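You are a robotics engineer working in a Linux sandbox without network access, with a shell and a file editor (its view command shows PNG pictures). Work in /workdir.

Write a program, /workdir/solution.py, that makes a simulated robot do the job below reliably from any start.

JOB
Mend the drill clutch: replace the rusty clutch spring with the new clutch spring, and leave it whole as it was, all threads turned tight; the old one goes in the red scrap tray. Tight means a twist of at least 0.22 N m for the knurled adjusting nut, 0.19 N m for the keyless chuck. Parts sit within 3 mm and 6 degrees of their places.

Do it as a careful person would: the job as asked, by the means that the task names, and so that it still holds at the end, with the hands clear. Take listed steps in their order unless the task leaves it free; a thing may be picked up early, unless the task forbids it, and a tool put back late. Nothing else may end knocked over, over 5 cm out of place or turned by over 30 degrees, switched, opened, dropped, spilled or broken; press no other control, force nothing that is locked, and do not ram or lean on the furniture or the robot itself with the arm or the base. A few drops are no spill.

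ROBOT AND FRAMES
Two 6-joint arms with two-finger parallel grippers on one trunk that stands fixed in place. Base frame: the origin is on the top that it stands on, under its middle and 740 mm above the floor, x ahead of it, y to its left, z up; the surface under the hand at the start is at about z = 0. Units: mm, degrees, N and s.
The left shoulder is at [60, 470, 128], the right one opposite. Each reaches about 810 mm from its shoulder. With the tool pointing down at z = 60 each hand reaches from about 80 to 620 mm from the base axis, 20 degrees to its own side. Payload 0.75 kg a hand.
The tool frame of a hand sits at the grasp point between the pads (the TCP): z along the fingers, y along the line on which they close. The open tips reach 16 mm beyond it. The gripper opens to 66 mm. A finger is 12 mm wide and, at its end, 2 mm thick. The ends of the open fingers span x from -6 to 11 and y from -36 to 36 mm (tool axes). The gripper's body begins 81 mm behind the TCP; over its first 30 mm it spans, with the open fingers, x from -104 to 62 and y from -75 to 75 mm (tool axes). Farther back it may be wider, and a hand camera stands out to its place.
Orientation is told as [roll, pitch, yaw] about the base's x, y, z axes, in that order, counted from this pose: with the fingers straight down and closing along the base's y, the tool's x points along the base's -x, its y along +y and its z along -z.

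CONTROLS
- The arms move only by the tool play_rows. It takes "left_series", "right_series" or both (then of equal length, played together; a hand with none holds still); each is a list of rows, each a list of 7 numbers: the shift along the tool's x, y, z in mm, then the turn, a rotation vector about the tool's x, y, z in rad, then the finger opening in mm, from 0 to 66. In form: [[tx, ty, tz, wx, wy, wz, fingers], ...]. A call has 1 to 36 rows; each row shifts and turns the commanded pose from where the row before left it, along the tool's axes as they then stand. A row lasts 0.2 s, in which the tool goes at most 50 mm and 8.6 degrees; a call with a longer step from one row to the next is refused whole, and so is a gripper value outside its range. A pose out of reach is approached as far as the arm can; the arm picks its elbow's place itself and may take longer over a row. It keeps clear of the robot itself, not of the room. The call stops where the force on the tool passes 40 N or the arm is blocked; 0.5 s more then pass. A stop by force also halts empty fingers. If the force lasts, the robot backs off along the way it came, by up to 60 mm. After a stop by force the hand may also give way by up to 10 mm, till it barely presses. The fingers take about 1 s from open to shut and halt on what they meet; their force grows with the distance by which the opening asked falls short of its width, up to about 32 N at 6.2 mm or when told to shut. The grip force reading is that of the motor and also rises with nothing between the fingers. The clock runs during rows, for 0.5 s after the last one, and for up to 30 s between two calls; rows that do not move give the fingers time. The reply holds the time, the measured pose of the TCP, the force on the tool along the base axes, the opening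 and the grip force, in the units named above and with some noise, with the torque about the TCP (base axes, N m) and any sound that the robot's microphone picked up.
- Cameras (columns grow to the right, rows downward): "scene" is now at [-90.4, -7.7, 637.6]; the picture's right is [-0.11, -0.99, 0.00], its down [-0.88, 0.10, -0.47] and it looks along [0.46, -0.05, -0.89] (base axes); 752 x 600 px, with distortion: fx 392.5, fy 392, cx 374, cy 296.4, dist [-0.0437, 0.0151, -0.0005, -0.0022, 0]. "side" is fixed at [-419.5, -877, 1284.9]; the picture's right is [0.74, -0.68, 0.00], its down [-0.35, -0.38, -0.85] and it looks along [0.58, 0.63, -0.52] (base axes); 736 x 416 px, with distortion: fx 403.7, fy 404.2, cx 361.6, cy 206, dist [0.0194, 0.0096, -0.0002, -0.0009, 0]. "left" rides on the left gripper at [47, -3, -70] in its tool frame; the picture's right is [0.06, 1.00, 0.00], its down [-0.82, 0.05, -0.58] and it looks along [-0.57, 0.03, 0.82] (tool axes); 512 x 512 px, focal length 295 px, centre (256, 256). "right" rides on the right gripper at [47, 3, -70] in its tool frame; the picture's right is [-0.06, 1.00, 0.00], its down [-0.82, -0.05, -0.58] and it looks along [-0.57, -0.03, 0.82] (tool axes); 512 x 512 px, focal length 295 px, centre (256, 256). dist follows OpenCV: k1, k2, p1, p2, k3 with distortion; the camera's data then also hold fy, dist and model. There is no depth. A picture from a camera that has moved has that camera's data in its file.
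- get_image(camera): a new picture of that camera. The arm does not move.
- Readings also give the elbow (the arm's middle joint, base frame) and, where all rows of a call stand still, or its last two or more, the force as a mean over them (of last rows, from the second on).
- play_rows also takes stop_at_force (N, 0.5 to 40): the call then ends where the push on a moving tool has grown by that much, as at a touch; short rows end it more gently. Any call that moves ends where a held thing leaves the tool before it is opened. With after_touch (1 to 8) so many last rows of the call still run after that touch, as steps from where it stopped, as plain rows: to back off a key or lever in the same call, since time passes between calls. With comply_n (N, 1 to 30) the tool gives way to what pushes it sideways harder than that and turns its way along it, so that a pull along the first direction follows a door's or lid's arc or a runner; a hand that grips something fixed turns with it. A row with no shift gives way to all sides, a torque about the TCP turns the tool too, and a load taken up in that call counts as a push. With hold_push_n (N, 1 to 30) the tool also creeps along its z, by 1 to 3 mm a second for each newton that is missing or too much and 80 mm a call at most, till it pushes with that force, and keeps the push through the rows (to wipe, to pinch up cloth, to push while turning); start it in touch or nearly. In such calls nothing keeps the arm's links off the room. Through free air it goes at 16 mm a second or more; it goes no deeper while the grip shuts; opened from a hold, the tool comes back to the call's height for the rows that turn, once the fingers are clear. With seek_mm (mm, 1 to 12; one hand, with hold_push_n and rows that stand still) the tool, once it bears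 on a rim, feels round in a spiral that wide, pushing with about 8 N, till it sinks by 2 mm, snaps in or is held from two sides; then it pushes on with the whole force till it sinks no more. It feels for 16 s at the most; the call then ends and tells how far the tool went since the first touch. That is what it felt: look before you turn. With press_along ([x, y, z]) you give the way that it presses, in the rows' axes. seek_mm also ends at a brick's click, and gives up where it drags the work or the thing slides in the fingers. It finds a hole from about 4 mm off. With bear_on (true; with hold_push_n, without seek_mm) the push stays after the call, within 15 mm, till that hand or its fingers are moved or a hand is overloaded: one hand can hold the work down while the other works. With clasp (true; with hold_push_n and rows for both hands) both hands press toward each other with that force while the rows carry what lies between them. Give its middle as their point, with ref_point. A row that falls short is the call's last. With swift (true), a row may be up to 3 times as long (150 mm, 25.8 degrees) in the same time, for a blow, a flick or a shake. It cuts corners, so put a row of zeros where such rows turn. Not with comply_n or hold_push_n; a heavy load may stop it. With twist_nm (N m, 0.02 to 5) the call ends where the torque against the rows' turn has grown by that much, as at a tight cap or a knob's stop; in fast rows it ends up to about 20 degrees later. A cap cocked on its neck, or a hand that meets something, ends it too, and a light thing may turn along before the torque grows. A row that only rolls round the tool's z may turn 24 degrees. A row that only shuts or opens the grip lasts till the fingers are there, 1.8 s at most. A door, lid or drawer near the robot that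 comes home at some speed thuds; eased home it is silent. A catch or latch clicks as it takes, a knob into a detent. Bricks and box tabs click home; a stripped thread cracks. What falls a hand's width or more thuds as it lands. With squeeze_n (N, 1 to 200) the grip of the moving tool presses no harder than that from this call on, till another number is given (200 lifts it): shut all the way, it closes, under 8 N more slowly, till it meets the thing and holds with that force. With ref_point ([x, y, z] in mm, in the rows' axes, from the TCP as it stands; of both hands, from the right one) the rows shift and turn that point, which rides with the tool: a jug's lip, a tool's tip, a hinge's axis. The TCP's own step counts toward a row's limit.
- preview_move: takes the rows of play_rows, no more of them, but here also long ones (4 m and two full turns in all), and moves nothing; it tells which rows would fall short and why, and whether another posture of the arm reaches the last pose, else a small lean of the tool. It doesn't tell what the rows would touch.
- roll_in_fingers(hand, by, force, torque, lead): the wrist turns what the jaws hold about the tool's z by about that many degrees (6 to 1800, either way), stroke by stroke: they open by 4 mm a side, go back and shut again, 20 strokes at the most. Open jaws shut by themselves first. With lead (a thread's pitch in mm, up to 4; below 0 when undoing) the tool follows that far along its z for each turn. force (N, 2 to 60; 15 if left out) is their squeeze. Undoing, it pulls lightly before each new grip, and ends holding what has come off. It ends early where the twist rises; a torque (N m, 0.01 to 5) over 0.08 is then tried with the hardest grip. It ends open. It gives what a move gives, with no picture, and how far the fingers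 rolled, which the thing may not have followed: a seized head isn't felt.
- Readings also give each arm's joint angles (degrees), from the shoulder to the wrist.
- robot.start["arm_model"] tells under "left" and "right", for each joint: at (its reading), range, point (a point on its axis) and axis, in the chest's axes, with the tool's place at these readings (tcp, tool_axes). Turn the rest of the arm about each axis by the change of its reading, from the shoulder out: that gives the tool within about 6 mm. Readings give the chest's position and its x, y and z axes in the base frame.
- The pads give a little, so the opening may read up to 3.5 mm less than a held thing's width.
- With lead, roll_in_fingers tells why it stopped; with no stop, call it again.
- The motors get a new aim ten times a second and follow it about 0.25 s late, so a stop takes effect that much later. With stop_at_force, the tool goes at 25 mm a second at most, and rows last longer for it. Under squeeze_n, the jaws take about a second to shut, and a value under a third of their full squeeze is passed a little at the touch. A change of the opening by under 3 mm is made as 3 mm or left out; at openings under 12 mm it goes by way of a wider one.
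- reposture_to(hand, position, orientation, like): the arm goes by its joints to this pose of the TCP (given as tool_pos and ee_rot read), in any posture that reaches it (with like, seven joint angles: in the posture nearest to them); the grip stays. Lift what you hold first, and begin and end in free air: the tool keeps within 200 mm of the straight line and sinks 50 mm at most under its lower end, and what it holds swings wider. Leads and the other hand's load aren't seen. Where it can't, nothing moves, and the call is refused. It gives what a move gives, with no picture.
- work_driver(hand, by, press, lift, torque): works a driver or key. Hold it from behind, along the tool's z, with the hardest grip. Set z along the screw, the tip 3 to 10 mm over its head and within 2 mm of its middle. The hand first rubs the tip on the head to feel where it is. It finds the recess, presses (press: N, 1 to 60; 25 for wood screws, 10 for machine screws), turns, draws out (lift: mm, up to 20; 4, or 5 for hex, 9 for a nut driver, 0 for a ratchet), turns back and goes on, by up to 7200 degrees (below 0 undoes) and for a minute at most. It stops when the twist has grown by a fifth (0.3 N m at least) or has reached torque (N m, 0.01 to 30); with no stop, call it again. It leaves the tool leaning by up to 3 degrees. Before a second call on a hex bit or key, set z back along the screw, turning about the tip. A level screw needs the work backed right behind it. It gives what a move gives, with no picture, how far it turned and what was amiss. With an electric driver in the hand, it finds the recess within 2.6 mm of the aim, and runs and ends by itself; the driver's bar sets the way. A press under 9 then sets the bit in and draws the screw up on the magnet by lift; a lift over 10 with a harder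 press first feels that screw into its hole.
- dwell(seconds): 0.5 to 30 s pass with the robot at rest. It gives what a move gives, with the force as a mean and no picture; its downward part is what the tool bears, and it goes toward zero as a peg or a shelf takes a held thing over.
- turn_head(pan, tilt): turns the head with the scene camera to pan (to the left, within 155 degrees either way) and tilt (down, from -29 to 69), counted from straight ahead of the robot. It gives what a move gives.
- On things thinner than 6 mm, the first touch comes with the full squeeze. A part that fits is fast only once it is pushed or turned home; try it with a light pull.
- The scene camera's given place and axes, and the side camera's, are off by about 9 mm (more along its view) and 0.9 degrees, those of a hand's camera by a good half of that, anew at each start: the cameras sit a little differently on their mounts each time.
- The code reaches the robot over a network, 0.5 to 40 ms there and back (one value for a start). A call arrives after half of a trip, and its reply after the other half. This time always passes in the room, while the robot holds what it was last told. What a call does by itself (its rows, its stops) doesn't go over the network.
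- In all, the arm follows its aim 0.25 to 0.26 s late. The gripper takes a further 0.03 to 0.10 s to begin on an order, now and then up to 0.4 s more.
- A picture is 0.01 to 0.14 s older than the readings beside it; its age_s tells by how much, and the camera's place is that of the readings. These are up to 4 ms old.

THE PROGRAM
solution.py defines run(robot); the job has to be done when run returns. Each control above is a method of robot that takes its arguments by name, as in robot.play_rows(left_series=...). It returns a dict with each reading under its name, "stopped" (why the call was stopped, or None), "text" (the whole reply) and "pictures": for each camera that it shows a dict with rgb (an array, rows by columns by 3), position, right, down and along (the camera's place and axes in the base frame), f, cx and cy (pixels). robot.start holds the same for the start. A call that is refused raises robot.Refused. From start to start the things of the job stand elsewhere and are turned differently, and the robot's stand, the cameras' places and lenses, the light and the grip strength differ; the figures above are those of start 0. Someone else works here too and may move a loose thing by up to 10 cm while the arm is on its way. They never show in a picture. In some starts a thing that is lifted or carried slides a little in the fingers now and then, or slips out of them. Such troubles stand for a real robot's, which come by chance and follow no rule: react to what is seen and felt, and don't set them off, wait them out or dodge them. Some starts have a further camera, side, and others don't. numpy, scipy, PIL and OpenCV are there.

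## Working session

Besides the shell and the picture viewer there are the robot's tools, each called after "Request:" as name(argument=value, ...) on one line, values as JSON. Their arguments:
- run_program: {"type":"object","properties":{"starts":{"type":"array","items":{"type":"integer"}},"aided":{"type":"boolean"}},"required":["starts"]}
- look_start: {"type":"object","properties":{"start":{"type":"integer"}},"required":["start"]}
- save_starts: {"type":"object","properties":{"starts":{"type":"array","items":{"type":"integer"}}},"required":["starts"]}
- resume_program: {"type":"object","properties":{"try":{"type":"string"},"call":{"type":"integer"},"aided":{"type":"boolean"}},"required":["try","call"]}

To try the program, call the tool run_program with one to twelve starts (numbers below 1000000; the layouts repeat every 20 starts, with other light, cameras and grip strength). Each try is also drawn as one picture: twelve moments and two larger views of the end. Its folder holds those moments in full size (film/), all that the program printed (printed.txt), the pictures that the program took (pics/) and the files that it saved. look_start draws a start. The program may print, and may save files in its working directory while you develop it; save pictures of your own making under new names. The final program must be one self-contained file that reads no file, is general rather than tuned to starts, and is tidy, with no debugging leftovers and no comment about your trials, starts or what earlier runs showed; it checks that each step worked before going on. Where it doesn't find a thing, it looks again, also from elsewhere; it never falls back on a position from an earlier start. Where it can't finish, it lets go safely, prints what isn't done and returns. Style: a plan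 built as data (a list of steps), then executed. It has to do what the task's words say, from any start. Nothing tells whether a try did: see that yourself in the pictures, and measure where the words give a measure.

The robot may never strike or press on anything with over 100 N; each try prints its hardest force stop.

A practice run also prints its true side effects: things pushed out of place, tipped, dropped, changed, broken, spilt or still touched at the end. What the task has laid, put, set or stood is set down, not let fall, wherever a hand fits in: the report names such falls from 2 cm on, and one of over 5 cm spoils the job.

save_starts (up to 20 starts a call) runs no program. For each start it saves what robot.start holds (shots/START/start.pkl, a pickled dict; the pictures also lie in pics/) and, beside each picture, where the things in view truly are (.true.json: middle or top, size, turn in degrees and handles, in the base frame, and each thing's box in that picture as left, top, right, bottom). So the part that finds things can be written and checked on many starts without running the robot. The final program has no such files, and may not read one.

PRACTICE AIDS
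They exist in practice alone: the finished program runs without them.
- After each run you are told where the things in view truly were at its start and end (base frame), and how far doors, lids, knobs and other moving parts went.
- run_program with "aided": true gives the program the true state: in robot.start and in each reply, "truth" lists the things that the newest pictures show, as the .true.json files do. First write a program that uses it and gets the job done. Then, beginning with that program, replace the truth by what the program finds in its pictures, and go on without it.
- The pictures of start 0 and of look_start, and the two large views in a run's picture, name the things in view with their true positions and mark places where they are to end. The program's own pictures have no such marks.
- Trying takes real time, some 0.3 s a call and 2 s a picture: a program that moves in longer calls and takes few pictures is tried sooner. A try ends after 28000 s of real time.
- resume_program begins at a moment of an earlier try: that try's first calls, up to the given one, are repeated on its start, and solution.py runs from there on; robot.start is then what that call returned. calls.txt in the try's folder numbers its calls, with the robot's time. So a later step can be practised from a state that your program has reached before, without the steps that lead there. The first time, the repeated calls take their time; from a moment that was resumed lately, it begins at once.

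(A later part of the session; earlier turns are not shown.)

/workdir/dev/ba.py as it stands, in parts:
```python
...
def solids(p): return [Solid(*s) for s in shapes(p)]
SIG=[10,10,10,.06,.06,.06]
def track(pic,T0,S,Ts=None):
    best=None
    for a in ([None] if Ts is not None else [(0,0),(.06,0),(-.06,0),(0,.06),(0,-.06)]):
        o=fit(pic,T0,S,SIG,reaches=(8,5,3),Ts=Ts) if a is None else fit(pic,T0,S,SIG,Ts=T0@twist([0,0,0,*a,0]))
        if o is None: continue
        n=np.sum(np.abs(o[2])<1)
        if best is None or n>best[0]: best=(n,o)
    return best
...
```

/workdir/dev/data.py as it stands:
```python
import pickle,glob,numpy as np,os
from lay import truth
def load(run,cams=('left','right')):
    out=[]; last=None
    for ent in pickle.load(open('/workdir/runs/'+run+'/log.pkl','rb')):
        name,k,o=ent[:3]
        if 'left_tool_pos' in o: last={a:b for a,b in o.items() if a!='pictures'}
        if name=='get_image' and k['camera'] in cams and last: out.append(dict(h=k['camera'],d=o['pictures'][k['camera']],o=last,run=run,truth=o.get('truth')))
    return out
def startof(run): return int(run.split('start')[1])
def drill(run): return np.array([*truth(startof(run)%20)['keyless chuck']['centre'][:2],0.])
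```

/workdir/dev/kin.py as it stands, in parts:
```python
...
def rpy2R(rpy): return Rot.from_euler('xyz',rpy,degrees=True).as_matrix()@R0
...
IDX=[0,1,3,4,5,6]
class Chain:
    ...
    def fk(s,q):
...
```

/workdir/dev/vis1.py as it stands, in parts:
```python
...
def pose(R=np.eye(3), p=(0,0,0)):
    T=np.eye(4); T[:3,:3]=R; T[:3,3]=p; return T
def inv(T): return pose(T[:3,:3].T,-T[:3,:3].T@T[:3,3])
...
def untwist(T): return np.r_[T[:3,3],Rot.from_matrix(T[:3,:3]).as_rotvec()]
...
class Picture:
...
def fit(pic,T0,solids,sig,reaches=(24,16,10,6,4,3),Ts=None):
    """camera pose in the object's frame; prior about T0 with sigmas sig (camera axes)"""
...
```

```bash
cd /workdir; sed -n 120,200p solution.py; cat dev/lay.py dev/mont.py; tail -c 2500 runs/019_start1/printed.txt
```

```text
        repo(d,h,[*P,300],[0,0,np.degrees(np.arctan2(u[1],u[0]))]); d.pic(h)
        for w in(50,40,30,15,66):
            d.grip(h,w); d.pic(h)
        far=max(0,r-500)
        tilt=-5-(r-380)*0.12
        for a in [(200,0,250,0,0),(150,0,230,0,45),(150,0,230,0,-45),(100,0,230,-25,0),(100+far,0,200,0,0),(100+far,0,200,0,55),(100+far,0,200,0,-55),
                  (100,0,280,tilt,0),(0,0,285,tilt,0),(0,0,285,tilt,80),(0,0,285,tilt,160),(0,0,285,tilt,-80),(0,0,285,tilt,-160),(100,0,280,tilt,0),
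                  (190,-50,200,0,0),(190,-50,90,0,25*sg),(190,40,90,0,-20*sg),(240,0,70,0,0),(170,0,110,-30,0),(170,0,150,12,0),(110+far,0,200,0,0)]:
            at(*a)
        q=ch.ik(*d.cmd[h],np.array(d.last[h+'_joint angles'])[IDX]); q0=q.copy()
        for i in range(30):
            q=q0+np.clip(.6*(q-q0)+rng.normal(size=6)*[.35,.9,.6,.7,.6,.5],-2.5,2.5)
            p,R,_=ch.fk(q); d.go(h,p,R,wait=i%2*2)
        at(200,0,260,0,0,pic=False)
        repo(d,h,[300,470*sg,325],[0,0,0])
    d.save()
import json,glob,numpy as np,cv2
from mont import mont
def truth(s):
    T={}
    for f in glob.glob(f'/workdir/shots/{s}/pics/*.true.json'):
        j=json.load(open(f))
        for t in (j if isinstance(j,list) else j.get('things',j)):
            T.setdefault(t['name'],t)
    return T
if __name__=='__main__':
  ims=[]
  for s in range(20):
    T=truth(s)
    im=np.full((330,460,3),255,np.uint8)
    P=lambda x,y:(int(250-y*.4),int(300-x*.4))
    def box(c,sz,yaw,col):
        a=np.radians(yaw); R=np.array([[np.cos(a),-np.sin(a)],[np.sin(a),np.cos(a)]])
        pts=[P(*(np.array(c[:2])+R@(np.array(sz[:2])/2*k))) for k in([1,1],[1,-1],[-1,-1],[-1,1])]
        cv2.polylines(im,[np.array(pts)],True,col,1)
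    out=[]
    for n,t in T.items():
        c=t.get('centre') or t.get('top')
        box(c,t['size'],t['yaw'],(0,0,255) if 'scrap' in n else (255,0,0) if 'spring' in n or 'spares' in n else (0,0,0))
        out.append((n[:9],[int(v) for v in c[:2]],int(t['yaw'])))
        if 'chuck' in n: box([c[0]+75,c[1]],[260,140],0,(90,90,90))
    for y in(470,-470): cv2.circle(im,P(60,y),40,(0,0,0),1)
    cv2.circle(im,P(0,0),18,(0,0,0),1)
    cv2.putText(im,str(s),(5,20),0,.7,(0,0,0),2); cv2.rectangle(im,(0,0),(459,329),(0,0,0))
    print(s,sorted(out)); ims.append(im)
  mont(ims,'/workdir/pics/a.png',4)
import sys,cv2,numpy as np,glob,os
def mont(files,out,cols=3,size=None,rot=False):
    ims=[]
    for f in files:
        im=cv2.imread(f) if isinstance(f,str) else f
        if rot: im=cv2.rotate(im,cv2.ROTATE_180)
        if size: im=cv2.resize(im,(size,size) if np.isscalar(size) else size,interpolation=cv2.INTER_CUBIC if (size if np.isscalar(size) else size[0])>im.shape[1] else cv2.INTER_AREA)
        im=np.ascontiguousarray(im)
        if isinstance(f,str): cv2.putText(im,os.path.basename(f)[:-4],(5,18),0,.6,(0,255,255),2)
        ims.append(im)
    h=max(i.shape[0] for i in ims); w=max(i.shape[1] for i in ims)
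    ims=[np.pad(i,((0,h-i.shape[0]),(0,w-i.shape[1]),(0,0))) for i in ims]
    while len(ims)%cols: ims.append(np.zeros_like(ims[0]))
    cv2.imwrite(out,np.vstack([np.hstack(ims[r:r+cols]) for r in range(0,len(ims),cols)]))
if __name__=='__main__':
    out,cols,size,rot=sys.argv[1],int(sys.argv[2]),int(sys.argv[3]),int(sys.argv[4])
    mont(sys.argv[5:],out,cols,size or None,rot)
 -193.5  206.1] [ 0.3 -0.4 59.1] t 146.5 r p [151.4, -88.0, 275.3] r [0.1, 9.7, -129.9] F [1.5, 4.5, 1.9] T [-0.29, -0.01, -0.07] w 66.0 0.0 q [79.0, 1.3, 0.0, 80.0, -4.8, 90.1, -151.5] None []
162  go [ 220.2 -191.4  202.7] [ 0.9 -0.2 58.9] t 147.6 r p [154.3, -87.8, 271.9] r [0.0, 9.8, -129.9] F [1.7, 11.3, 6.1] T [-0.28, -0.02, -0.05] w 66.0 0.1 q [78.5, 1.3, 0.0, 80.6, -4.7, 89.5, -152.0] None []
163  go [ 224.4 -191.   206.9] [ 0.4 -1.9 58.8] t 148.3 r p [150.6, -91.8, 274.6] r [-0.2, 8.4, -129.9] F [-1.5, -6.2, -6.5] T [0.2, -0.14, 0.0] w 66.0 0.0 q [78.5, 1.3, 0.0, 80.0, -3.8, 91.2, -152.0] None []
164  go [ 230.2 -191.7  197.3] [-0.2 -0.5 58.7] t 149.4 r p [146.1, -86.0, 266.0] r [-0.8, 9.4, -130.1] F [2.2, 12.0, 6.0] T [-0.28, 0.16, 0.02] w 66.0 0.1 q [79.3, 1.1, 0.0, 82.0, -3.9, 88.2, -150.8] None []
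165  go [ 229.5 -191.5  206.7] [-0.2 -2.1 58.4] t 150.2 r p [144.7, -90.9, 275.3] r [-1.1, 8.2, -130.5] F [-1.4, -6.1, -6.1] T [0.22, -0.17, -0.01] w 66.0 0.0 q [79.0, 1.1, 0.0, 80.0, -3.1, 91.2, -150.9] None []
166  go [ 226.8 -195.3  202.4] [-1.1 -0.6 59.3] t 151.3 r p [148.1, -85.1, 275.1] r [-1.8, 9.8, -129.5] F [1.6, 7.2, 5.4] T [-0.29, -0.07, -0.04] w 66.0 0.0 q [78.6, 1.1, 0.0, 80.2, -3.0, 89.1, -152.3] None []
167  go [ 229.2 -185.9  200.4] [-0.5 -0.9 59.1] t 152.0 r p [146.9, -92.1, 267.3] r [-1.3, 8.7, -129.7] F [2.0, 10.3, 5.1] T [-0.28, 0.18, 0.01] w 66.0 0.0 q [78.6, 0.3, 0.0, 82.6, -3.1, 88.7, -152.0] None []
168  go [ 227.4 -191.   202.2] [ 0.1 -0.8 59.1] t 153.1 r p [149.0, -92.2, 272.0] r [-0.8, 9.4, -129.8] F [-0.3, -3.9, -1.7] T [-0.12, 0.11, 0.01] w 66.0 0.0 q [78.7, 0.2, 0.0, 81.9, -3.8, 89.2, -151.8] None []
169  go [ 230.  -195.7  196.9] [-1.1  0.8 58.9] t 153.8 r p [149.4, -84.3, 270.0] r [-1.9, 11.2, -130.2] F [0.8, 5.9, 5.4] T [-0.28, -0.06, -0.02] w 66.0 0.1 q [78.8, 0.2, 0.0, 82.5, -3.7, 86.5, -151.4] None []
170  go [ 226.4 -198.8  197.3] [-1.4  1.  59.6] t 154.9 r p [149.4, -83.8, 269.9] r [-2.1, 11.1, -129.1] F [-2.9, -8.6, -5.5] T [-0.01, -0.11, -0.03] w 66.0 0.1 q [78.6, 0.3, 0.0, 82.4, -3.3, 86.4, -152.6] None []
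171  go [ 177.8 -271.9  260. ] [ 0.   0.  59.3] t 156.5 r p [202.1, -27.9, 347.5] r [-1.2, 10.5, -129.6] F [-4.5, -15.0, -11.7] T [0.25, -0.04, 0.01] w 66.0 0.0 q [73.5, 25.1, 0.0, 30.6, -3.3, 114.1, -158.6] None []
172 repo [300, -470, 325] [0, 0, 0] t 159.2 r p [302.1, -469.9, 322.0] r [-0.2, 1.1, 0.5] F [7.5, 0.8, 7.8] T [-0.07, 0.29, -0.03] w 66.0 0.0 q [0.2, -18.8, 0.0, 91.2, -0.2, 108.7, -0.4] None []
```

View /workdir/start0/pics/000_scene.png

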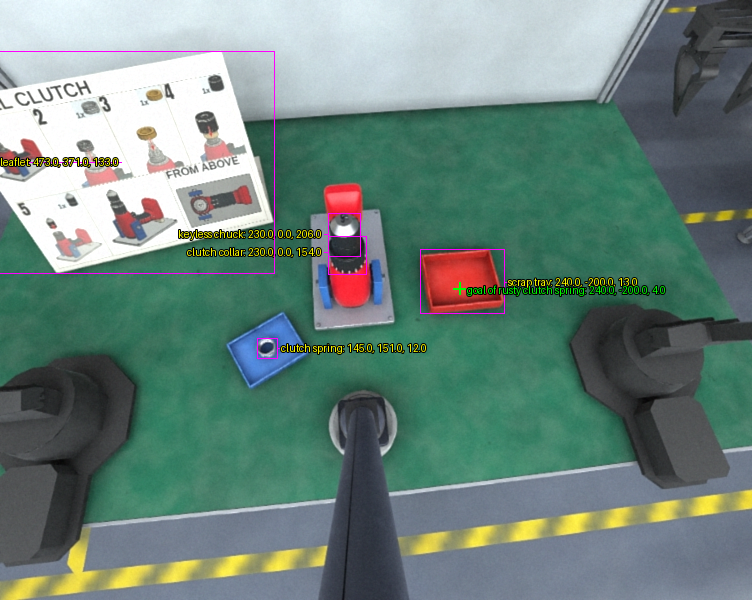

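View /workdir/pics/a.png

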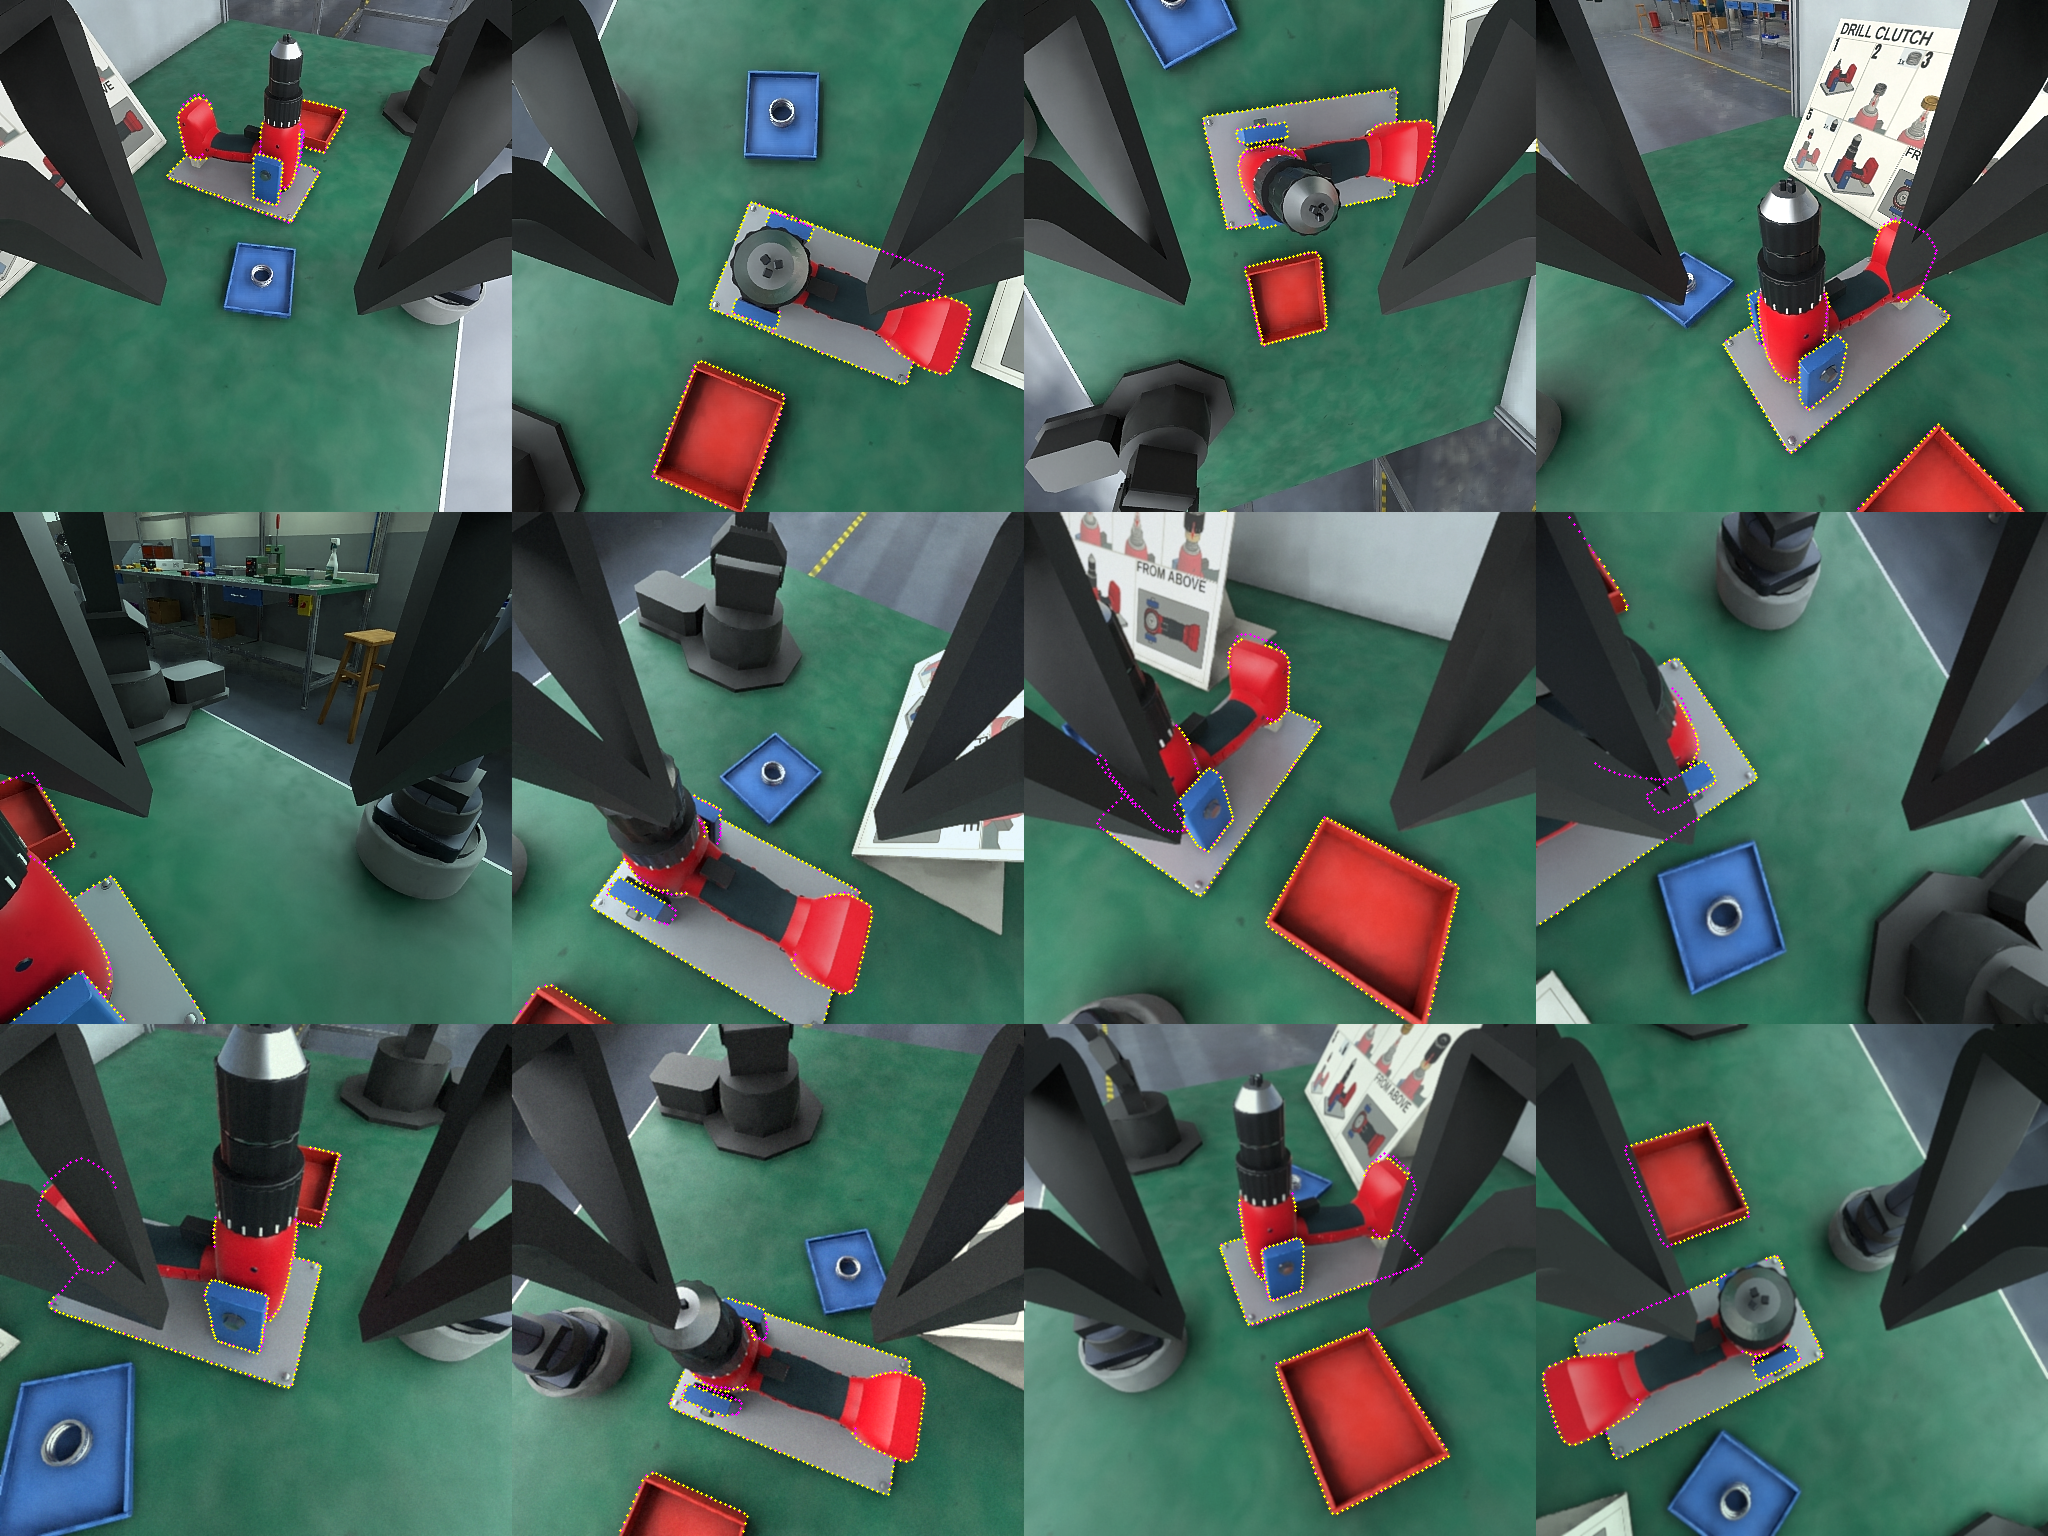

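```bash
cd /workdir/dev; cat > cache.py <<'E'
from ba import *
S=solids(P)
out=[]
for r in sys.argv[1:]:
    log=pickle.load(open('/workdir/runs/'+r+'/log.pkl','rb'))
    for i,x in enumerate(load(r)):
        pic=Picture(x['d']); Td=pose(p=drill(r)); T0=inv(Td)@pic.told
        b=track(pic,T0,S)
        if b is None or b[0]<100: continue
        o=fit(pic,T0,S,np.array(SIG)*5,reaches=(3,3),Ts=b[1][0])
        out.append(dict(run=r,i=i,h=x['h'],T=Td@o[0],H=o[1],told=pic.told,o=x['o'],n=b[0]))
pickle.dump(out,open('fits.pkl','wb')); print(len(out))
E
time python3 cache.py 019_start1 019_start2 019_start6 019_start7 019_start13 019_start19
cat > an5.py <<'E'
from vis1 import *
import pickle
from kin import *
np.set_printoptions(precision=2,suppress=True,linewidth=200)
F=pickle.load(open('fits.pkl','rb'))
for f in F:
    if f['run']!='019_start1': continue
    h=f['h']; Tt=pose(rpy2R(f['o'][h+'_ee_rot']),f['o'][h+'_tool_pos'])
    M=inv(Tt)@f['told']
    Ttrue=f['T']@inv(M)
    C=np.linalg.inv(f['H']/.25+1e-6*np.eye(6)); sd=np.sqrt(np.diag(C))
    print(h[0],f['i'],f['n'],np.array(f['o'][h+'_joint angles'])[IDX].round(0),'dp',Ttrue[:3,3]-Tt[:3,3],'dr',np.degrees(Rot.from_matrix(Ttrue[:3,:3]@Tt[:3,:3].T).as_rotvec()),'sd',sd[:3].max().round(2),np.degrees(sd[3:].max()).round(2), M[:3,3])
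E
python3 an5.py
```

```text
275
l 0 134 [ 69. -19.  96.  -0. 103.   0.] dp [1.45 7.56 5.09] dr [0.08 0.26 1.73] sd 1.3 0.14 [ 45.71  -2.63 -70.23]
l 1 135 [ 69. -19.  96.  -0. 103.   0.] dp [1.76 6.88 4.8 ] dr [0.09 0.27 1.73] sd 1.27 0.14 [ 45.77  -2.5  -70.23]
l 2 128 [ 69. -19.  96.  -0. 103.   0.] dp [1.32 7.23 4.85] dr [0.08 0.23 1.75] sd 1.36 0.16 [ 45.63  -2.52 -70.23]
l 3 115 [ 69. -19.  96.  -0. 103.   0.] dp [-6.28 10.64  9.03] dr [ 0.43 -0.9   1.89] sd 1.87 0.2 [ 45.89  -2.58 -70.25]
l 5 132 [ 69. -19.  96.  -0. 103.   0.] dp [1.28 7.25 4.75] dr [0.12 0.24 1.73] sd 1.29 0.14 [ 45.82  -2.39 -70.45]
l 6 170 [69. 11. 73. -0. 98. -0.] dp [0.   6.39 4.46] dr [0.13 0.06 1.69] sd 0.67 0.1 [ 45.8   -2.57 -70.86]
l 7 148 [69. 22. 61. -0. 98. 45.] dp [-2.    3.42  5.08] dr [0.55 0.45 1.72] sd 0.79 0.13 [ 45.87  -3.43 -70.48]
l 8 128 [ 69.  22.  61.   0.  98. -45.] dp [-0.98  6.28  5.81] dr [-0.22 -0.75  1.86] sd 1.06 0.19 [ 46.52  -1.56 -70.62]
l 9 222 [69. 15. 76. -0. 66.  0.] dp [-0.3   6.77  2.24] dr [-0.26  0.65  1.75] sd 0.38 0.07 [ 45.5   -2.81 -69.9 ]
l 10 165 [69. 10. 85. -0. 87. -0.] dp [0.02 4.87 4.46] dr [ 0.13 -0.01  1.56] sd 0.5 0.09 [ 45.76  -2.43 -70.58]
l 13 164 [69.  9. 76.  0. 64. -1.] dp [-0.15  7.81  1.31] dr [-0.32  0.86  1.65] sd 0.47 0.08 [ 45.71  -2.67 -69.43]
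l 15 196 [69. 38. 29.  0. 82. 80.] dp [-2.93  5.72  3.69] dr [-0.04  1.53  1.53] sd 0.53 0.1 [ 46.64  -3.89 -69.75]
l 16 222 [ 69.  38.  28.   0.  82. 160.] dp [-1.26  3.11  5.03] dr [-0.6   1.65  1.32] sd 0.65 0.11 [ 48.64  -3.49 -69.44]
l 17 228 [ 69.  39.  28.   0.  82. 175.] dp [-0.57  3.51  5.17] dr [-0.75  1.65  1.29] sd 0.59 0.1 [ 48.96  -3.27 -69.51]
l 18 229 [69. 39. 28.  0. 82. 96.] dp [-3.02  5.15  3.81] dr [-0.16  1.62  1.46] sd 0.5 0.08 [ 47.15  -4.25 -69.66]
l 19 208 [ 65.  44.  13.   2.  91. 153.] dp [-1.57  3.72  4.62] dr [-0.59  1.68  1.26] sd 0.81 0.13 [ 48.62  -3.68 -69.67]
l 20 221 [ 65.  44.  14.   3.  89. 153.] dp [-1.51  3.92  4.88] dr [-0.58  1.75  1.22] sd 0.77 0.12 [ 48.22  -3.88 -69.33]
l 21 217 [ 65.  49.  12.   3.  86. 163.] dp [-0.84  3.61  5.26] dr [-0.66  1.71  1.18] sd 0.77 0.13 [ 48.68  -3.47 -69.35]
l 22 208 [ 74.  29.  57.  -2.  62. 139.] dp [-2.31  3.37  5.5 ] dr [-0.49  1.74  1.16] sd 0.69 0.14 [ 48.23  -3.9  -69.55]
l 23 259 [ 73.  49.  14.  -1.  83. 148.] dp [-1.93  3.74  5.28] dr [-0.55  1.86  1.23] sd 0.57 0.1 [ 48.2   -4.04 -69.52]
l 24 239 [ 73.  48.  19.  -2.  81. 148.] dp [-1.78  3.55  5.31] dr [-0.55  1.82  1.28] sd 0.56 0.11 [ 48.12  -4.04 -69.59]
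l 25 189 [62. 18. 85. 74. 31. 78.] dp [-2.4   5.31  5.1 ] dr [-0.34  2.07 -0.4 ] sd 0.58 0.09 [ 47.84  -4.05 -68.93]
l 26 222 [ 66.  13.  74.  31.  41. 122.] dp [0.33 5.34 5.26] dr [-0.17  2.35  0.13] sd 1.0 0.13 [ 47.74  -3.91 -69.45]
r 27 223 [ 59. -18.  96.   0. 104.   0.] dp [-4.49  2.33 -4.28] dr [ 2.14 -0.24 -1.35] sd 1.09 0.16 [ 47.23   2.93 -69.64]
r 28 203 [ 59. -18.  96.  -0. 104.   0.] dp [-4.28  2.39 -4.46] dr [ 2.14 -0.19 -1.35] sd 1.44 0.22 [ 47.44   2.59 -70.13]
r 29 198 [ 59. -18.  96.  -0. 104.  -0.] dp [-3.98  2.45 -4.52] dr [ 2.15 -0.12 -1.35] sd 1.45 0.22 [ 47.61   2.65 -70.22]
r 30 182 [ 59. -18.  96.  -0. 104.   0.] dp [-3.73  2.61 -4.55] dr [ 2.11 -0.08 -1.34] sd 1.6 0.25 [ 47.57   2.79 -70.32]
r 31 171 [ 59. -18.  96.  -0. 104.   0.] dp [-3.99  4.59 -5.11] dr [ 1.73 -0.15 -1.41] sd 1.51 0.23 [ 47.61   2.65 -70.22]
r 32 221 [ 59. -18.  96.  -0. 104.   0.] dp [-4.4   2.51 -4.74] dr [ 2.14 -0.21 -1.36] sd 1.14 0.17 [ 47.66   2.74 -70.22]
r 33 235 [ 59. -23. 110.  -0.  95.  -0.] dp [-4.18  2.1  -4.15] dr [ 2.17 -0.03 -1.46] sd 0.96 0.15 [ 47.14   2.54 -70.33]
r 34 161 [ 59. -15. 107.   0.  89. -45.] dp [-1.11  5.66 -2.59] dr [ 1.5   0.51 -1.79] sd 0.86 0.15 [ 47.54   3.02 -70.31]
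r 35 252 [ 59. -15. 106.   0.  89.  44.] dp [-6.58  3.86 -5.15] dr [ 1.84 -0.4  -1.5 ] sd 0.69 0.13 [ 47.44   2.59 -70.26]
r 36 190 [ 60. -20. 115.  -0.  62.   0.] dp [-4.66  2.57 -3.46] dr [ 2.42  0.22 -1.57] sd 0.47 0.1 [ 47.1    2.62 -70.27]
r 37 207 [ 59.  -5. 102.  -0.  84.   0.] dp [-3.72  2.03 -5.95] dr [ 2.24 -0.04 -1.45] sd 0.58 0.13 [ 47.24   2.77 -70.35]
r 38 155 [ 59.  -5. 102.  -0.  84. -55.] dp [-3.2   1.92 -4.77] dr [ 2.28 -0.17 -1.68] sd 0.72 0.14 [ 47.48   2.75 -70.16]
r 39 292 [ 59.  -5. 102.   0.  84.  55.] dp [-7.27  4.36 -5.44] dr [ 1.74 -0.47 -1.59] sd 0.48 0.1 [ 47.29   2.66 -70.26]
r 40 204 [ 59. -11.  95.  -0.  87.   0.] dp [-4.44  2.63 -4.89] dr [ 2.28 -0.11 -1.52] sd 0.64 0.12 [ 47.38   2.7  -70.39]
r 41 131 [60.  8. 71. -0. 91.  0.] dp [-5.29  2.41 -5.47] dr [ 2.41 -0.2  -1.38] sd 0.51 0.09 [ 47.3    2.27 -70.08]
r 43 147 [  59.    8.   71.    0.   91. -160.] dp [-1.7   7.95 -3.6 ] dr [ 1.72  0.66 -1.18] sd 0.71 0.14 [ 47.2    3.33 -70.12]
r 44 167 [  59.    8.   71.    0.   91. -175.] dp [-2.14  8.09 -3.78] dr [ 1.67  0.74 -1.37] sd 0.76 0.12 [ 47.24   3.03 -70.19]
r 46 160 [  67.   12.   64.   -2.   94. -175.] dp [-2.92  8.44 -3.48] dr [ 1.57  0.92 -1.24] sd 0.78 0.12 [ 47.07   2.97 -70.26]
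r 47 158 [  67.   12.   63.   -2.   95. -175.] dp [-3.14  8.25 -3.72] dr [ 1.57  0.86 -1.23] sd 0.67 0.11 [ 47.28   3.06 -70.42]
r 48 110 [  67.   15.   80.   -2.   75. -150.] dp [-2.51  7.28 -2.48] dr [ 1.79  0.92 -1.49] sd 0.69 0.15 [ 47.66   2.77 -70.15]
r 52 110 [  76.    6.   85.   -9.   69. -152.] dp [-4.07  7.78 -2.28] dr [ 1.87  1.42 -1.16] sd 2.77 0.47 [ 47.21   3.25 -70.33]
r 53 122 [  79.    1.   82.   -4.   88. -152.] dp [-3.26  8.67 -3.55] dr [ 1.5   1.44 -1.27] sd 1.28 0.22 [ 47.43   3.03 -70.59]
real	1m25.273s
user	1m23.980s
sys	0m0.519s
```

```bash
cd /workdir/dev; cat > an6.py <<'E'
from vis1 import *
import pickle
from kin import *
np.set_printoptions(precision=2,suppress=True,linewidth=200)
F=pickle.load(open('fits.pkl','rb'))
ST={}
def start(run):
    if run not in ST: ST[run]=pickle.load(open('/workdir/shots/%s/start.pkl'%run.split('start')[1],'rb'))
    return ST[run]
if __name__=='__main__':
  for run in ('019_start1','019_start7'):
   for f in F:
    if f['run']!=run or f['i']%27 in(1,2,3,4,5,19,20,21,23,24): continue
    h=f['h']; Tt=pose(rpy2R(f['o'][h+'_ee_rot']),f['o'][h+'_tool_pos'])
    ch=Chain(start(run),h); q=np.array(f['o'][h+'_joint angles'])[IDX]
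    p,R,J=ch.fk(q); Tk=pose(R,p)
    a=untwist(inv(Tk)@Tt); M=inv(Tk)@f['told']; M2=inv(Tt)@f['told']
    print(h[0],f['i'],q.round(0),'tool-fk',Tt[:3,3]-p,np.degrees(a[3:]),'cam in fk',M[:3,3],'cam in tool',M2[:3,3],Rot.from_matrix(M2[:3,:3]).as_euler('xyz',degrees=True))
E
python3 an6.py | cut -c1-200
```

```text
l 0 [ 69. -19.  96.  -0. 103.   0.] tool-fk [-0.08 -0.09  0.26] [-0.   -0.06  0.07] cam in fk [ 45.73  -2.68 -70.44] cam in tool [ 45.71  -2.63 -70.23] [-35.12  -0.06  86.67]
l 6 [69. 11. 73. -0. 98. -0.] tool-fk [ 0.15 -0.35  0.02] [-0.01 -0.06 -0.04] cam in fk [ 45.49  -2.59 -70.83] cam in tool [ 45.8   -2.57 -70.86] [-35.15  -0.06  86.72]
l 7 [69. 22. 61. -0. 98. 45.] tool-fk [-0.45  0.12  0.68] [ 0.05 -0.07  0.07] cam in fk [ 46.43  -3.38 -71.1 ] cam in tool [ 45.87  -3.43 -70.48] [-35.05  -0.01  86.65]
l 8 [ 69.  22.  61.   0.  98. -45.] tool-fk [-0.16  0.04  0.21] [-0.05  0.03  0.03] cam in fk [ 46.45  -1.76 -70.85] cam in tool [ 46.52  -1.56 -70.62] [-35.14  -0.04  86.64]
l 9 [69. 15. 76. -0. 66.  0.] tool-fk [-0.15  0.08  0.02] [-0.02 -0.06 -0.03] cam in fk [ 45.68  -2.97 -69.92] cam in tool [ 45.5   -2.81 -69.9 ] [-35.05  -0.11  86.7 ]
l 10 [69. 10. 85. -0. 87. -0.] tool-fk [-0.23 -0.01  0.28] [-0.01 -0.06  0.04] cam in fk [ 45.92  -2.62 -70.82] cam in tool [ 45.76  -2.43 -70.58] [-35.07  -0.07  86.62]
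l 13 [69.  9. 76.  0. 64. -1.] tool-fk [-0.01  0.12  0.16] [-0.03  0.04 -0.03] cam in fk [ 45.67  -2.7  -69.65] cam in tool [ 45.71  -2.67 -69.43] [-35.14  -0.13  86.68]
l 15 [69. 38. 29.  0. 82. 80.] tool-fk [-0.04 -0.12 -0.46] [-0.09  0.   -0.09] cam in fk [ 46.74  -3.93 -69.3 ] cam in tool [ 46.64  -3.89 -69.75] [-35.    -0.07  86.68]
l 16 [ 69.  38.  28.   0.  82. 160.] tool-fk [ 0.14  0.04 -0.03] [ 0.05  0.02 -0.04] cam in fk [ 48.55  -3.6  -69.44] cam in tool [ 48.64  -3.49 -69.44] [-35.07   0.08  86.67]
l 17 [ 69.  39.  28.   0.  82. 175.] tool-fk [0.04 0.12 0.82] [ 0.03  0.15 -0.02] cam in fk [ 49.11  -3.35 -70.39] cam in tool [ 48.96  -3.27 -69.51] [-35.11   0.08  86.65]
l 18 [69. 39. 28.  0. 82. 96.] tool-fk [ 0.19  0.06 -0.1 ] [ 0.05 -0.03 -0.02] cam in fk [ 46.98  -4.18 -69.54] cam in tool [ 47.15  -4.25 -69.66] [-34.98   0.03  86.62]
l 22 [ 74.  29.  57.  -2.  62. 139.] tool-fk [ 0.04  0.2  -0.27] [ 0.02 -0.07  0.01] cam in fk [ 48.03  -3.74 -69.36] cam in tool [ 48.23  -3.9  -69.55] [-35.     0.08  86.64]
l 25 [62. 18. 85. 74. 31. 78.] tool-fk [-0.29 -0.08  0.48] [-0.01  0.07 -0.04] cam in fk [ 48.31  -3.98 -69.06] cam in tool [ 47.84  -4.05 -68.93] [-35.06   0.06  86.61]
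l 26 [ 66.  13.  74.  31.  41. 122.] tool-fk [-0.18 -0.1   0.53] [ 0.11  0.03 -0.04] cam in fk [ 48.23  -3.82 -69.68] cam in tool [ 47.74  -3.91 -69.45] [-35.01   0.16  86.61]
r 27 [ 59. -18.  96.   0. 104.   0.] tool-fk [ 0.33 -0.12  0.17] [-0.01  0.04  0.  ] cam in fk [ 47.12   2.57 -69.84] cam in tool [ 47.23   2.93 -69.64] [-35.11  -0.03  93.53]
r 33 [ 59. -23. 110.  -0.  95.  -0.] tool-fk [-0.02 -0.04 -0.19] [ 0.    0.04 -0.05] cam in fk [ 47.13   2.49 -70.17] cam in tool [ 47.14   2.54 -70.33] [-35.07   0.05  93.57]
r 34 [ 59. -15. 107.   0.  89. -45.] tool-fk [ 0.25 -0.34  0.04] [-0.02  0.06 -0.04] cam in fk [ 47.86   2.81 -70.4 ] cam in tool [ 47.54   3.02 -70.31] [-35.09  -0.01  93.59]
r 35 [ 59. -15. 106.   0.  89.  44.] tool-fk [ 0.05  0.04 -0.13] [-0.03  0.1   0.05] cam in fk [ 47.26   2.62 -70.22] cam in tool [ 47.44   2.59 -70.26] [-35.12  -0.06  93.53]
r 36 [ 60. -20. 115.  -0.  62.   0.] tool-fk [ 0.56 -0.12  0.14] [ 0.1  -0.06  0.03] cam in fk [ 46.94   2.23 -70.27] cam in tool [ 47.1    2.62 -70.27] [-35.07   0.01  93.5 ]
r 37 [ 59.  -5. 102.  -0.  84.   0.] tool-fk [ 0.17  0.19 -0.03] [-0.   -0.06 -0.03] cam in fk [ 47.07   2.69 -70.28] cam in tool [ 47.24   2.77 -70.35] [-35.02   0.02  93.54]
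r 38 [ 59.  -5. 102.  -0.  84. -55.] tool-fk [ 0.15  0.14 -0.25] [-0.   -0.   -0.03] cam in fk [ 47.41   2.52 -69.92] cam in tool [ 47.48   2.75 -70.16] [-35.07   0.08  93.59]
r 39 [ 59.  -5. 102.   0.  84.  55.] tool-fk [ 0.46 -0.29  0.13] [-0.    0.01  0.05] cam in fk [ 46.84   2.37 -70.4 ] cam in tool [ 47.29   2.66 -70.26] [-35.09  -0.    93.58]
r 40 [ 59. -11.  95.  -0.  87.   0.] tool-fk [ 0.04  0.01 -0.42] [ 0.02  0.04 -0.04] cam in fk [ 47.38   2.66 -70.  ] cam in tool [ 47.38   2.7  -70.39] [-35.07   0.03  93.55]
r 41 [60.  8. 71. -0. 91.  0.] tool-fk [0.02 0.1  0.39] [ 0.04 -0.06 -0.05] cam in fk [ 47.21   2.31 -70.39] cam in tool [ 47.3    2.27 -70.08] [-35.1   -0.01  93.51]
r 43 [  59.    8.   71.    0.   91. -160.] tool-fk [ 0.1  -0.11  0.27] [-0.07  0.05 -0.01] cam in fk [ 47.18   3.37 -70.44] cam in tool [ 47.2    3.33 -70.12] [-35.14  -0.02  93.58]
r 44 [  59.    8.   71.    0.   91. -175.] tool-fk [0.17 0.   0.37] [ 0.01  0.08 -0.01] cam in fk [ 47.31   3.17 -70.61] cam in tool [ 47.24   3.03 -70.19] [-35.16   0.08  93.58]
r 52 [  76.    6.   85.   -9.   69. -152.] tool-fk [-0.16  0.29  0.43] [0.04 0.01 0.03] cam in fk [ 47.47   3.   -70.69] cam in tool [ 47.21   3.25 -70.33] [-35.1    0.03  93.52]
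r 53 [  79.    1.   82.   -4.   88. -152.] tool-fk [ 0.11 -0.15 -0.35] [-0.02  0.04  0.06] cam in fk [ 47.26   3.23 -70.29] cam in tool [ 47.43   3.03 -70.59] [-35.18   0.02  93.55]
l 0 [ 74. -18.  96.   0. 104.   0.] tool-fk [ 0.05 -0.22 -0.26] [0.   0.04 0.03] cam in fk [ 46.96  -1.64 -70.13] cam in tool [ 47.25  -1.65 -70.34] [-35.1    0.06  86.62]
l 6 [ 74. -22. 109.   0.  94.   0.] tool-fk [ 0.25  0.13 -0.21] [-0.    0.04  0.04] cam in fk [ 47.08  -1.56 -70.45] cam in tool [ 47.09  -1.87 -70.63] [-35.06   0.04  86.58]
l 7 [ 74. -14. 105.   0.  90.  44.] tool-fk [ 0.27 -0.2  -0.22] [-0.03  0.02 -0.04] cam in fk [ 45.91  -2.02 -70.01] cam in tool [ 46.28  -1.91 -70.22] [-35.12   0.01  86.62]
l 8 [ 74. -14. 105.   0.  89. -45.] tool-fk [ 0.36 -0.33 -0.01] [-0.08  0.   -0.05] cam in fk [ 47.63  -1.3  -70.69] cam in tool [ 47.75  -1.63 -70.69] [-35.11  -0.04  86.71]
l 9 [ 74. -19. 114.   0.  62.  -1.] tool-fk [ 0.05  0.   -0.26] [ 0.03  0.05 -0.02] cam in fk [ 46.94  -1.42 -69.78] cam in tool [ 46.91  -1.48 -69.98] [-35.08   0.05  86.6 ]
l 10 [ 74.  -4. 101.   0.  84.  -0.] tool-fk [-0.3   0.15 -0.19] [-0.    0.04  0.05] cam in fk [ 46.96  -1.89 -70.26] cam in tool [ 46.78  -1.67 -70.41] [-35.12  -0.03  86.59]
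l 11 [ 74.  -4. 101.   0.  84.  55.] tool-fk [-0.33 -0.24  0.34] [ 0.14 -0.08 -0.05] cam in fk [ 46.1   -2.32 -70.6 ] cam in tool [ 45.77  -2.11 -70.31] [-35.04   0.08  86.67]
l 12 [ 74.  -4. 100.   0.  84. -55.] tool-fk [-0.12 -0.05 -0.08] [-0.02 -0.03 -0.06] cam in fk [ 48.42  -1.89 -70.35] cam in tool [ 48.5   -1.76 -70.46] [-35.09  -0.05  86.65]
l 13 [ 74. -10.  94.   0.  86.  -1.] tool-fk [-0.23 -0.04 -0.26] [0.02 0.05 0.06] cam in fk [ 46.77  -1.72 -69.96] cam in tool [ 46.76  -1.57 -70.18] [-35.08  -0.03  86.61]
l 14 [74.  9. 70.  0. 91. -0.] tool-fk [ 0.11 -0.12 -0.43] [-0.02  0.05 -0.06] cam in fk [ 46.77  -1.44 -70.02] cam in tool [ 46.89  -1.43 -70.43] [-35.08  -0.03  86.63]
l 15 [74.  9. 70.  0. 91. 80.] tool-fk [ 0.24 -0.02  0.5 ] [ 0.06 -0.04 -0.08] cam in fk [ 45.62  -2.9  -70.9 ] cam in tool [ 45.83  -2.78 -70.45] [-35.11  -0.02  86.66]
l 16 [ 74.   9.  70.   0.  91. 160.] tool-fk [-0.15  0.01 -0.19] [-0.04 -0.08  0.03] cam in fk [ 47.04  -4.06 -70.21] cam in tool [ 46.97  -4.19 -70.45] [-35.08  -0.01  86.63]
l 17 [ 74.   9.  69.   0.  91. 175.] tool-fk [-0.28 -0.19 -0.7 ] [-0.01 -0.02 -0.04] cam in fk [ 47.75  -3.93 -69.64] cam in tool [ 47.72  -4.21 -70.37] [-35.14   0.05  86.68]
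l 18 [74.  9. 69.  0. 91. 96.] tool-fk [0.04 0.16 0.05] [ 0.09 -0.05  0.09] cam in fk [ 45.92  -3.05 -70.3 ] cam in tool [ 45.95  -3.35 -70.26] [-35.08   0.06  86.58]
l 22 [ 72.  32.  59.   1.  68. 161.] tool-fk [ 0.51 -0.07  0.08] [ 0.06  0.03 -0.09] cam in fk [ 47.35  -4.52 -70.43] cam in tool [ 47.31  -4.   -70.39] [-35.11   0.05  86.68]
l 25 [ 64.  19.  93.  70.  14. 102.] tool-fk [ 0.25  0.29 -0.31] [-0.04 -0.02 -0.  ] cam in fk [ 47.24  -4.3  -70.01] cam in tool [ 47.61  -3.96 -69.95] [-35.13  -0.    86.57]
l 26 [ 63.  12. 101.  47.  16. 127.] tool-fk [-0.51 -0.29  0.18] [-0.03  0.02  0.03] cam in fk [ 47.72  -3.55 -70.25] cam in tool [ 47.5   -4.1  -70.28] [-35.12   0.08  86.61]
r 27 [ 77. -19.  96.   0. 104.  -0.] tool-fk [0.09 0.09 0.17] [-0.   -0.07  0.08] cam in fk [ 47.34   2.48 -70.6 ] cam in tool [ 47.37   2.49 -70.49] [-35.16  -0.02  93.47]
r 33 [77. -5. 93.  0. 94.  0.] tool-fk [-0.11  0.11  0.22] [-0.   -0.07 -0.04] cam in fk [ 47.26   3.03 -70.31] cam in tool [ 47.26   2.93 -70.15] [-35.09   0.05  93.52]
r 34 [ 77.   5.  85.   0.  92. -45.] tool-fk [-0.13 -0.06 -0.38] [-0.01  0.04  0.07] cam in fk [ 47.3    3.08 -70.  ] cam in tool [ 47.38   2.9  -70.34] [-35.16   0.01  93.44]
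r 35 [77.  5. 85. -0. 92. 45.] tool-fk [ 0.05  0.32 -0.03] [-0.05  0.03  0.05] cam in fk [ 47.03   3.   -70.17] cam in tool [ 47.27   2.77 -70.17] [-35.15  -0.02  93.47]
r 36 [77. -0. 95. -0. 62.  1.] tool-fk [-0.36  0.02  0.04] [0.04 0.04 0.01] cam in fk [ 47.11   2.85 -70.12] cam in tool [ 47.11   2.44 -70.03] [-35.15   0.04  93.49]
r 37 [77.  8. 86.  0. 86.  0.] tool-fk [-0.32 -0.14 -0.09] [-0.    0.03 -0.04] cam in fk [ 47.24   2.94 -70.43] cam in tool [ 47.07   2.71 -70.49] [-35.13   0.02  93.47]
r 38 [ 77.   8.  86.   0.  86. -55.] tool-fk [-0.26 -0.29 -0.2 ] [-0.06  0.02 -0.04] cam in fk [ 47.39   2.83 -70.27] cam in tool [ 47.38   2.55 -70.46] [-35.13  -0.    93.52]
r 39 [77.  8. 86.  0. 87. 55.] tool-fk [0.26 0.1  0.14] [-0.01  0.   -0.05] cam in fk [ 46.85   2.74 -70.21] cam in tool [ 47.13   2.79 -70.06] [-35.1   -0.02  93.52]
r 40 [77.  1. 85. -0. 74.  0.] tool-fk [-0.23  0.14 -0.03] [-0.06  0.03  0.01] cam in fk [ 47.24   2.97 -70.28] cam in tool [ 47.35   2.78 -70.3 ] [-35.16  -0.02  93.49]
r 43 [  77.   22.   53.    0.   83. -160.] tool-fk [ 0.36  0.03 -0.2 ] [ 0.04  0.07 -0.  ] cam in fk [ 47.63   3.04 -70.04] cam in tool [ 47.58   2.68 -70.2 ] [-35.11   0.01  93.47]
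r 44 [  77.   22.   53.   -0.   83. -175.] tool-fk [ 0.41 -0.05 -0.25] [ 0.01  0.02 -0.01] cam in fk [ 47.54   3.31 -69.9 ] cam in tool [ 47.59   2.9  -70.13] [-35.08   0.03  93.54]
```

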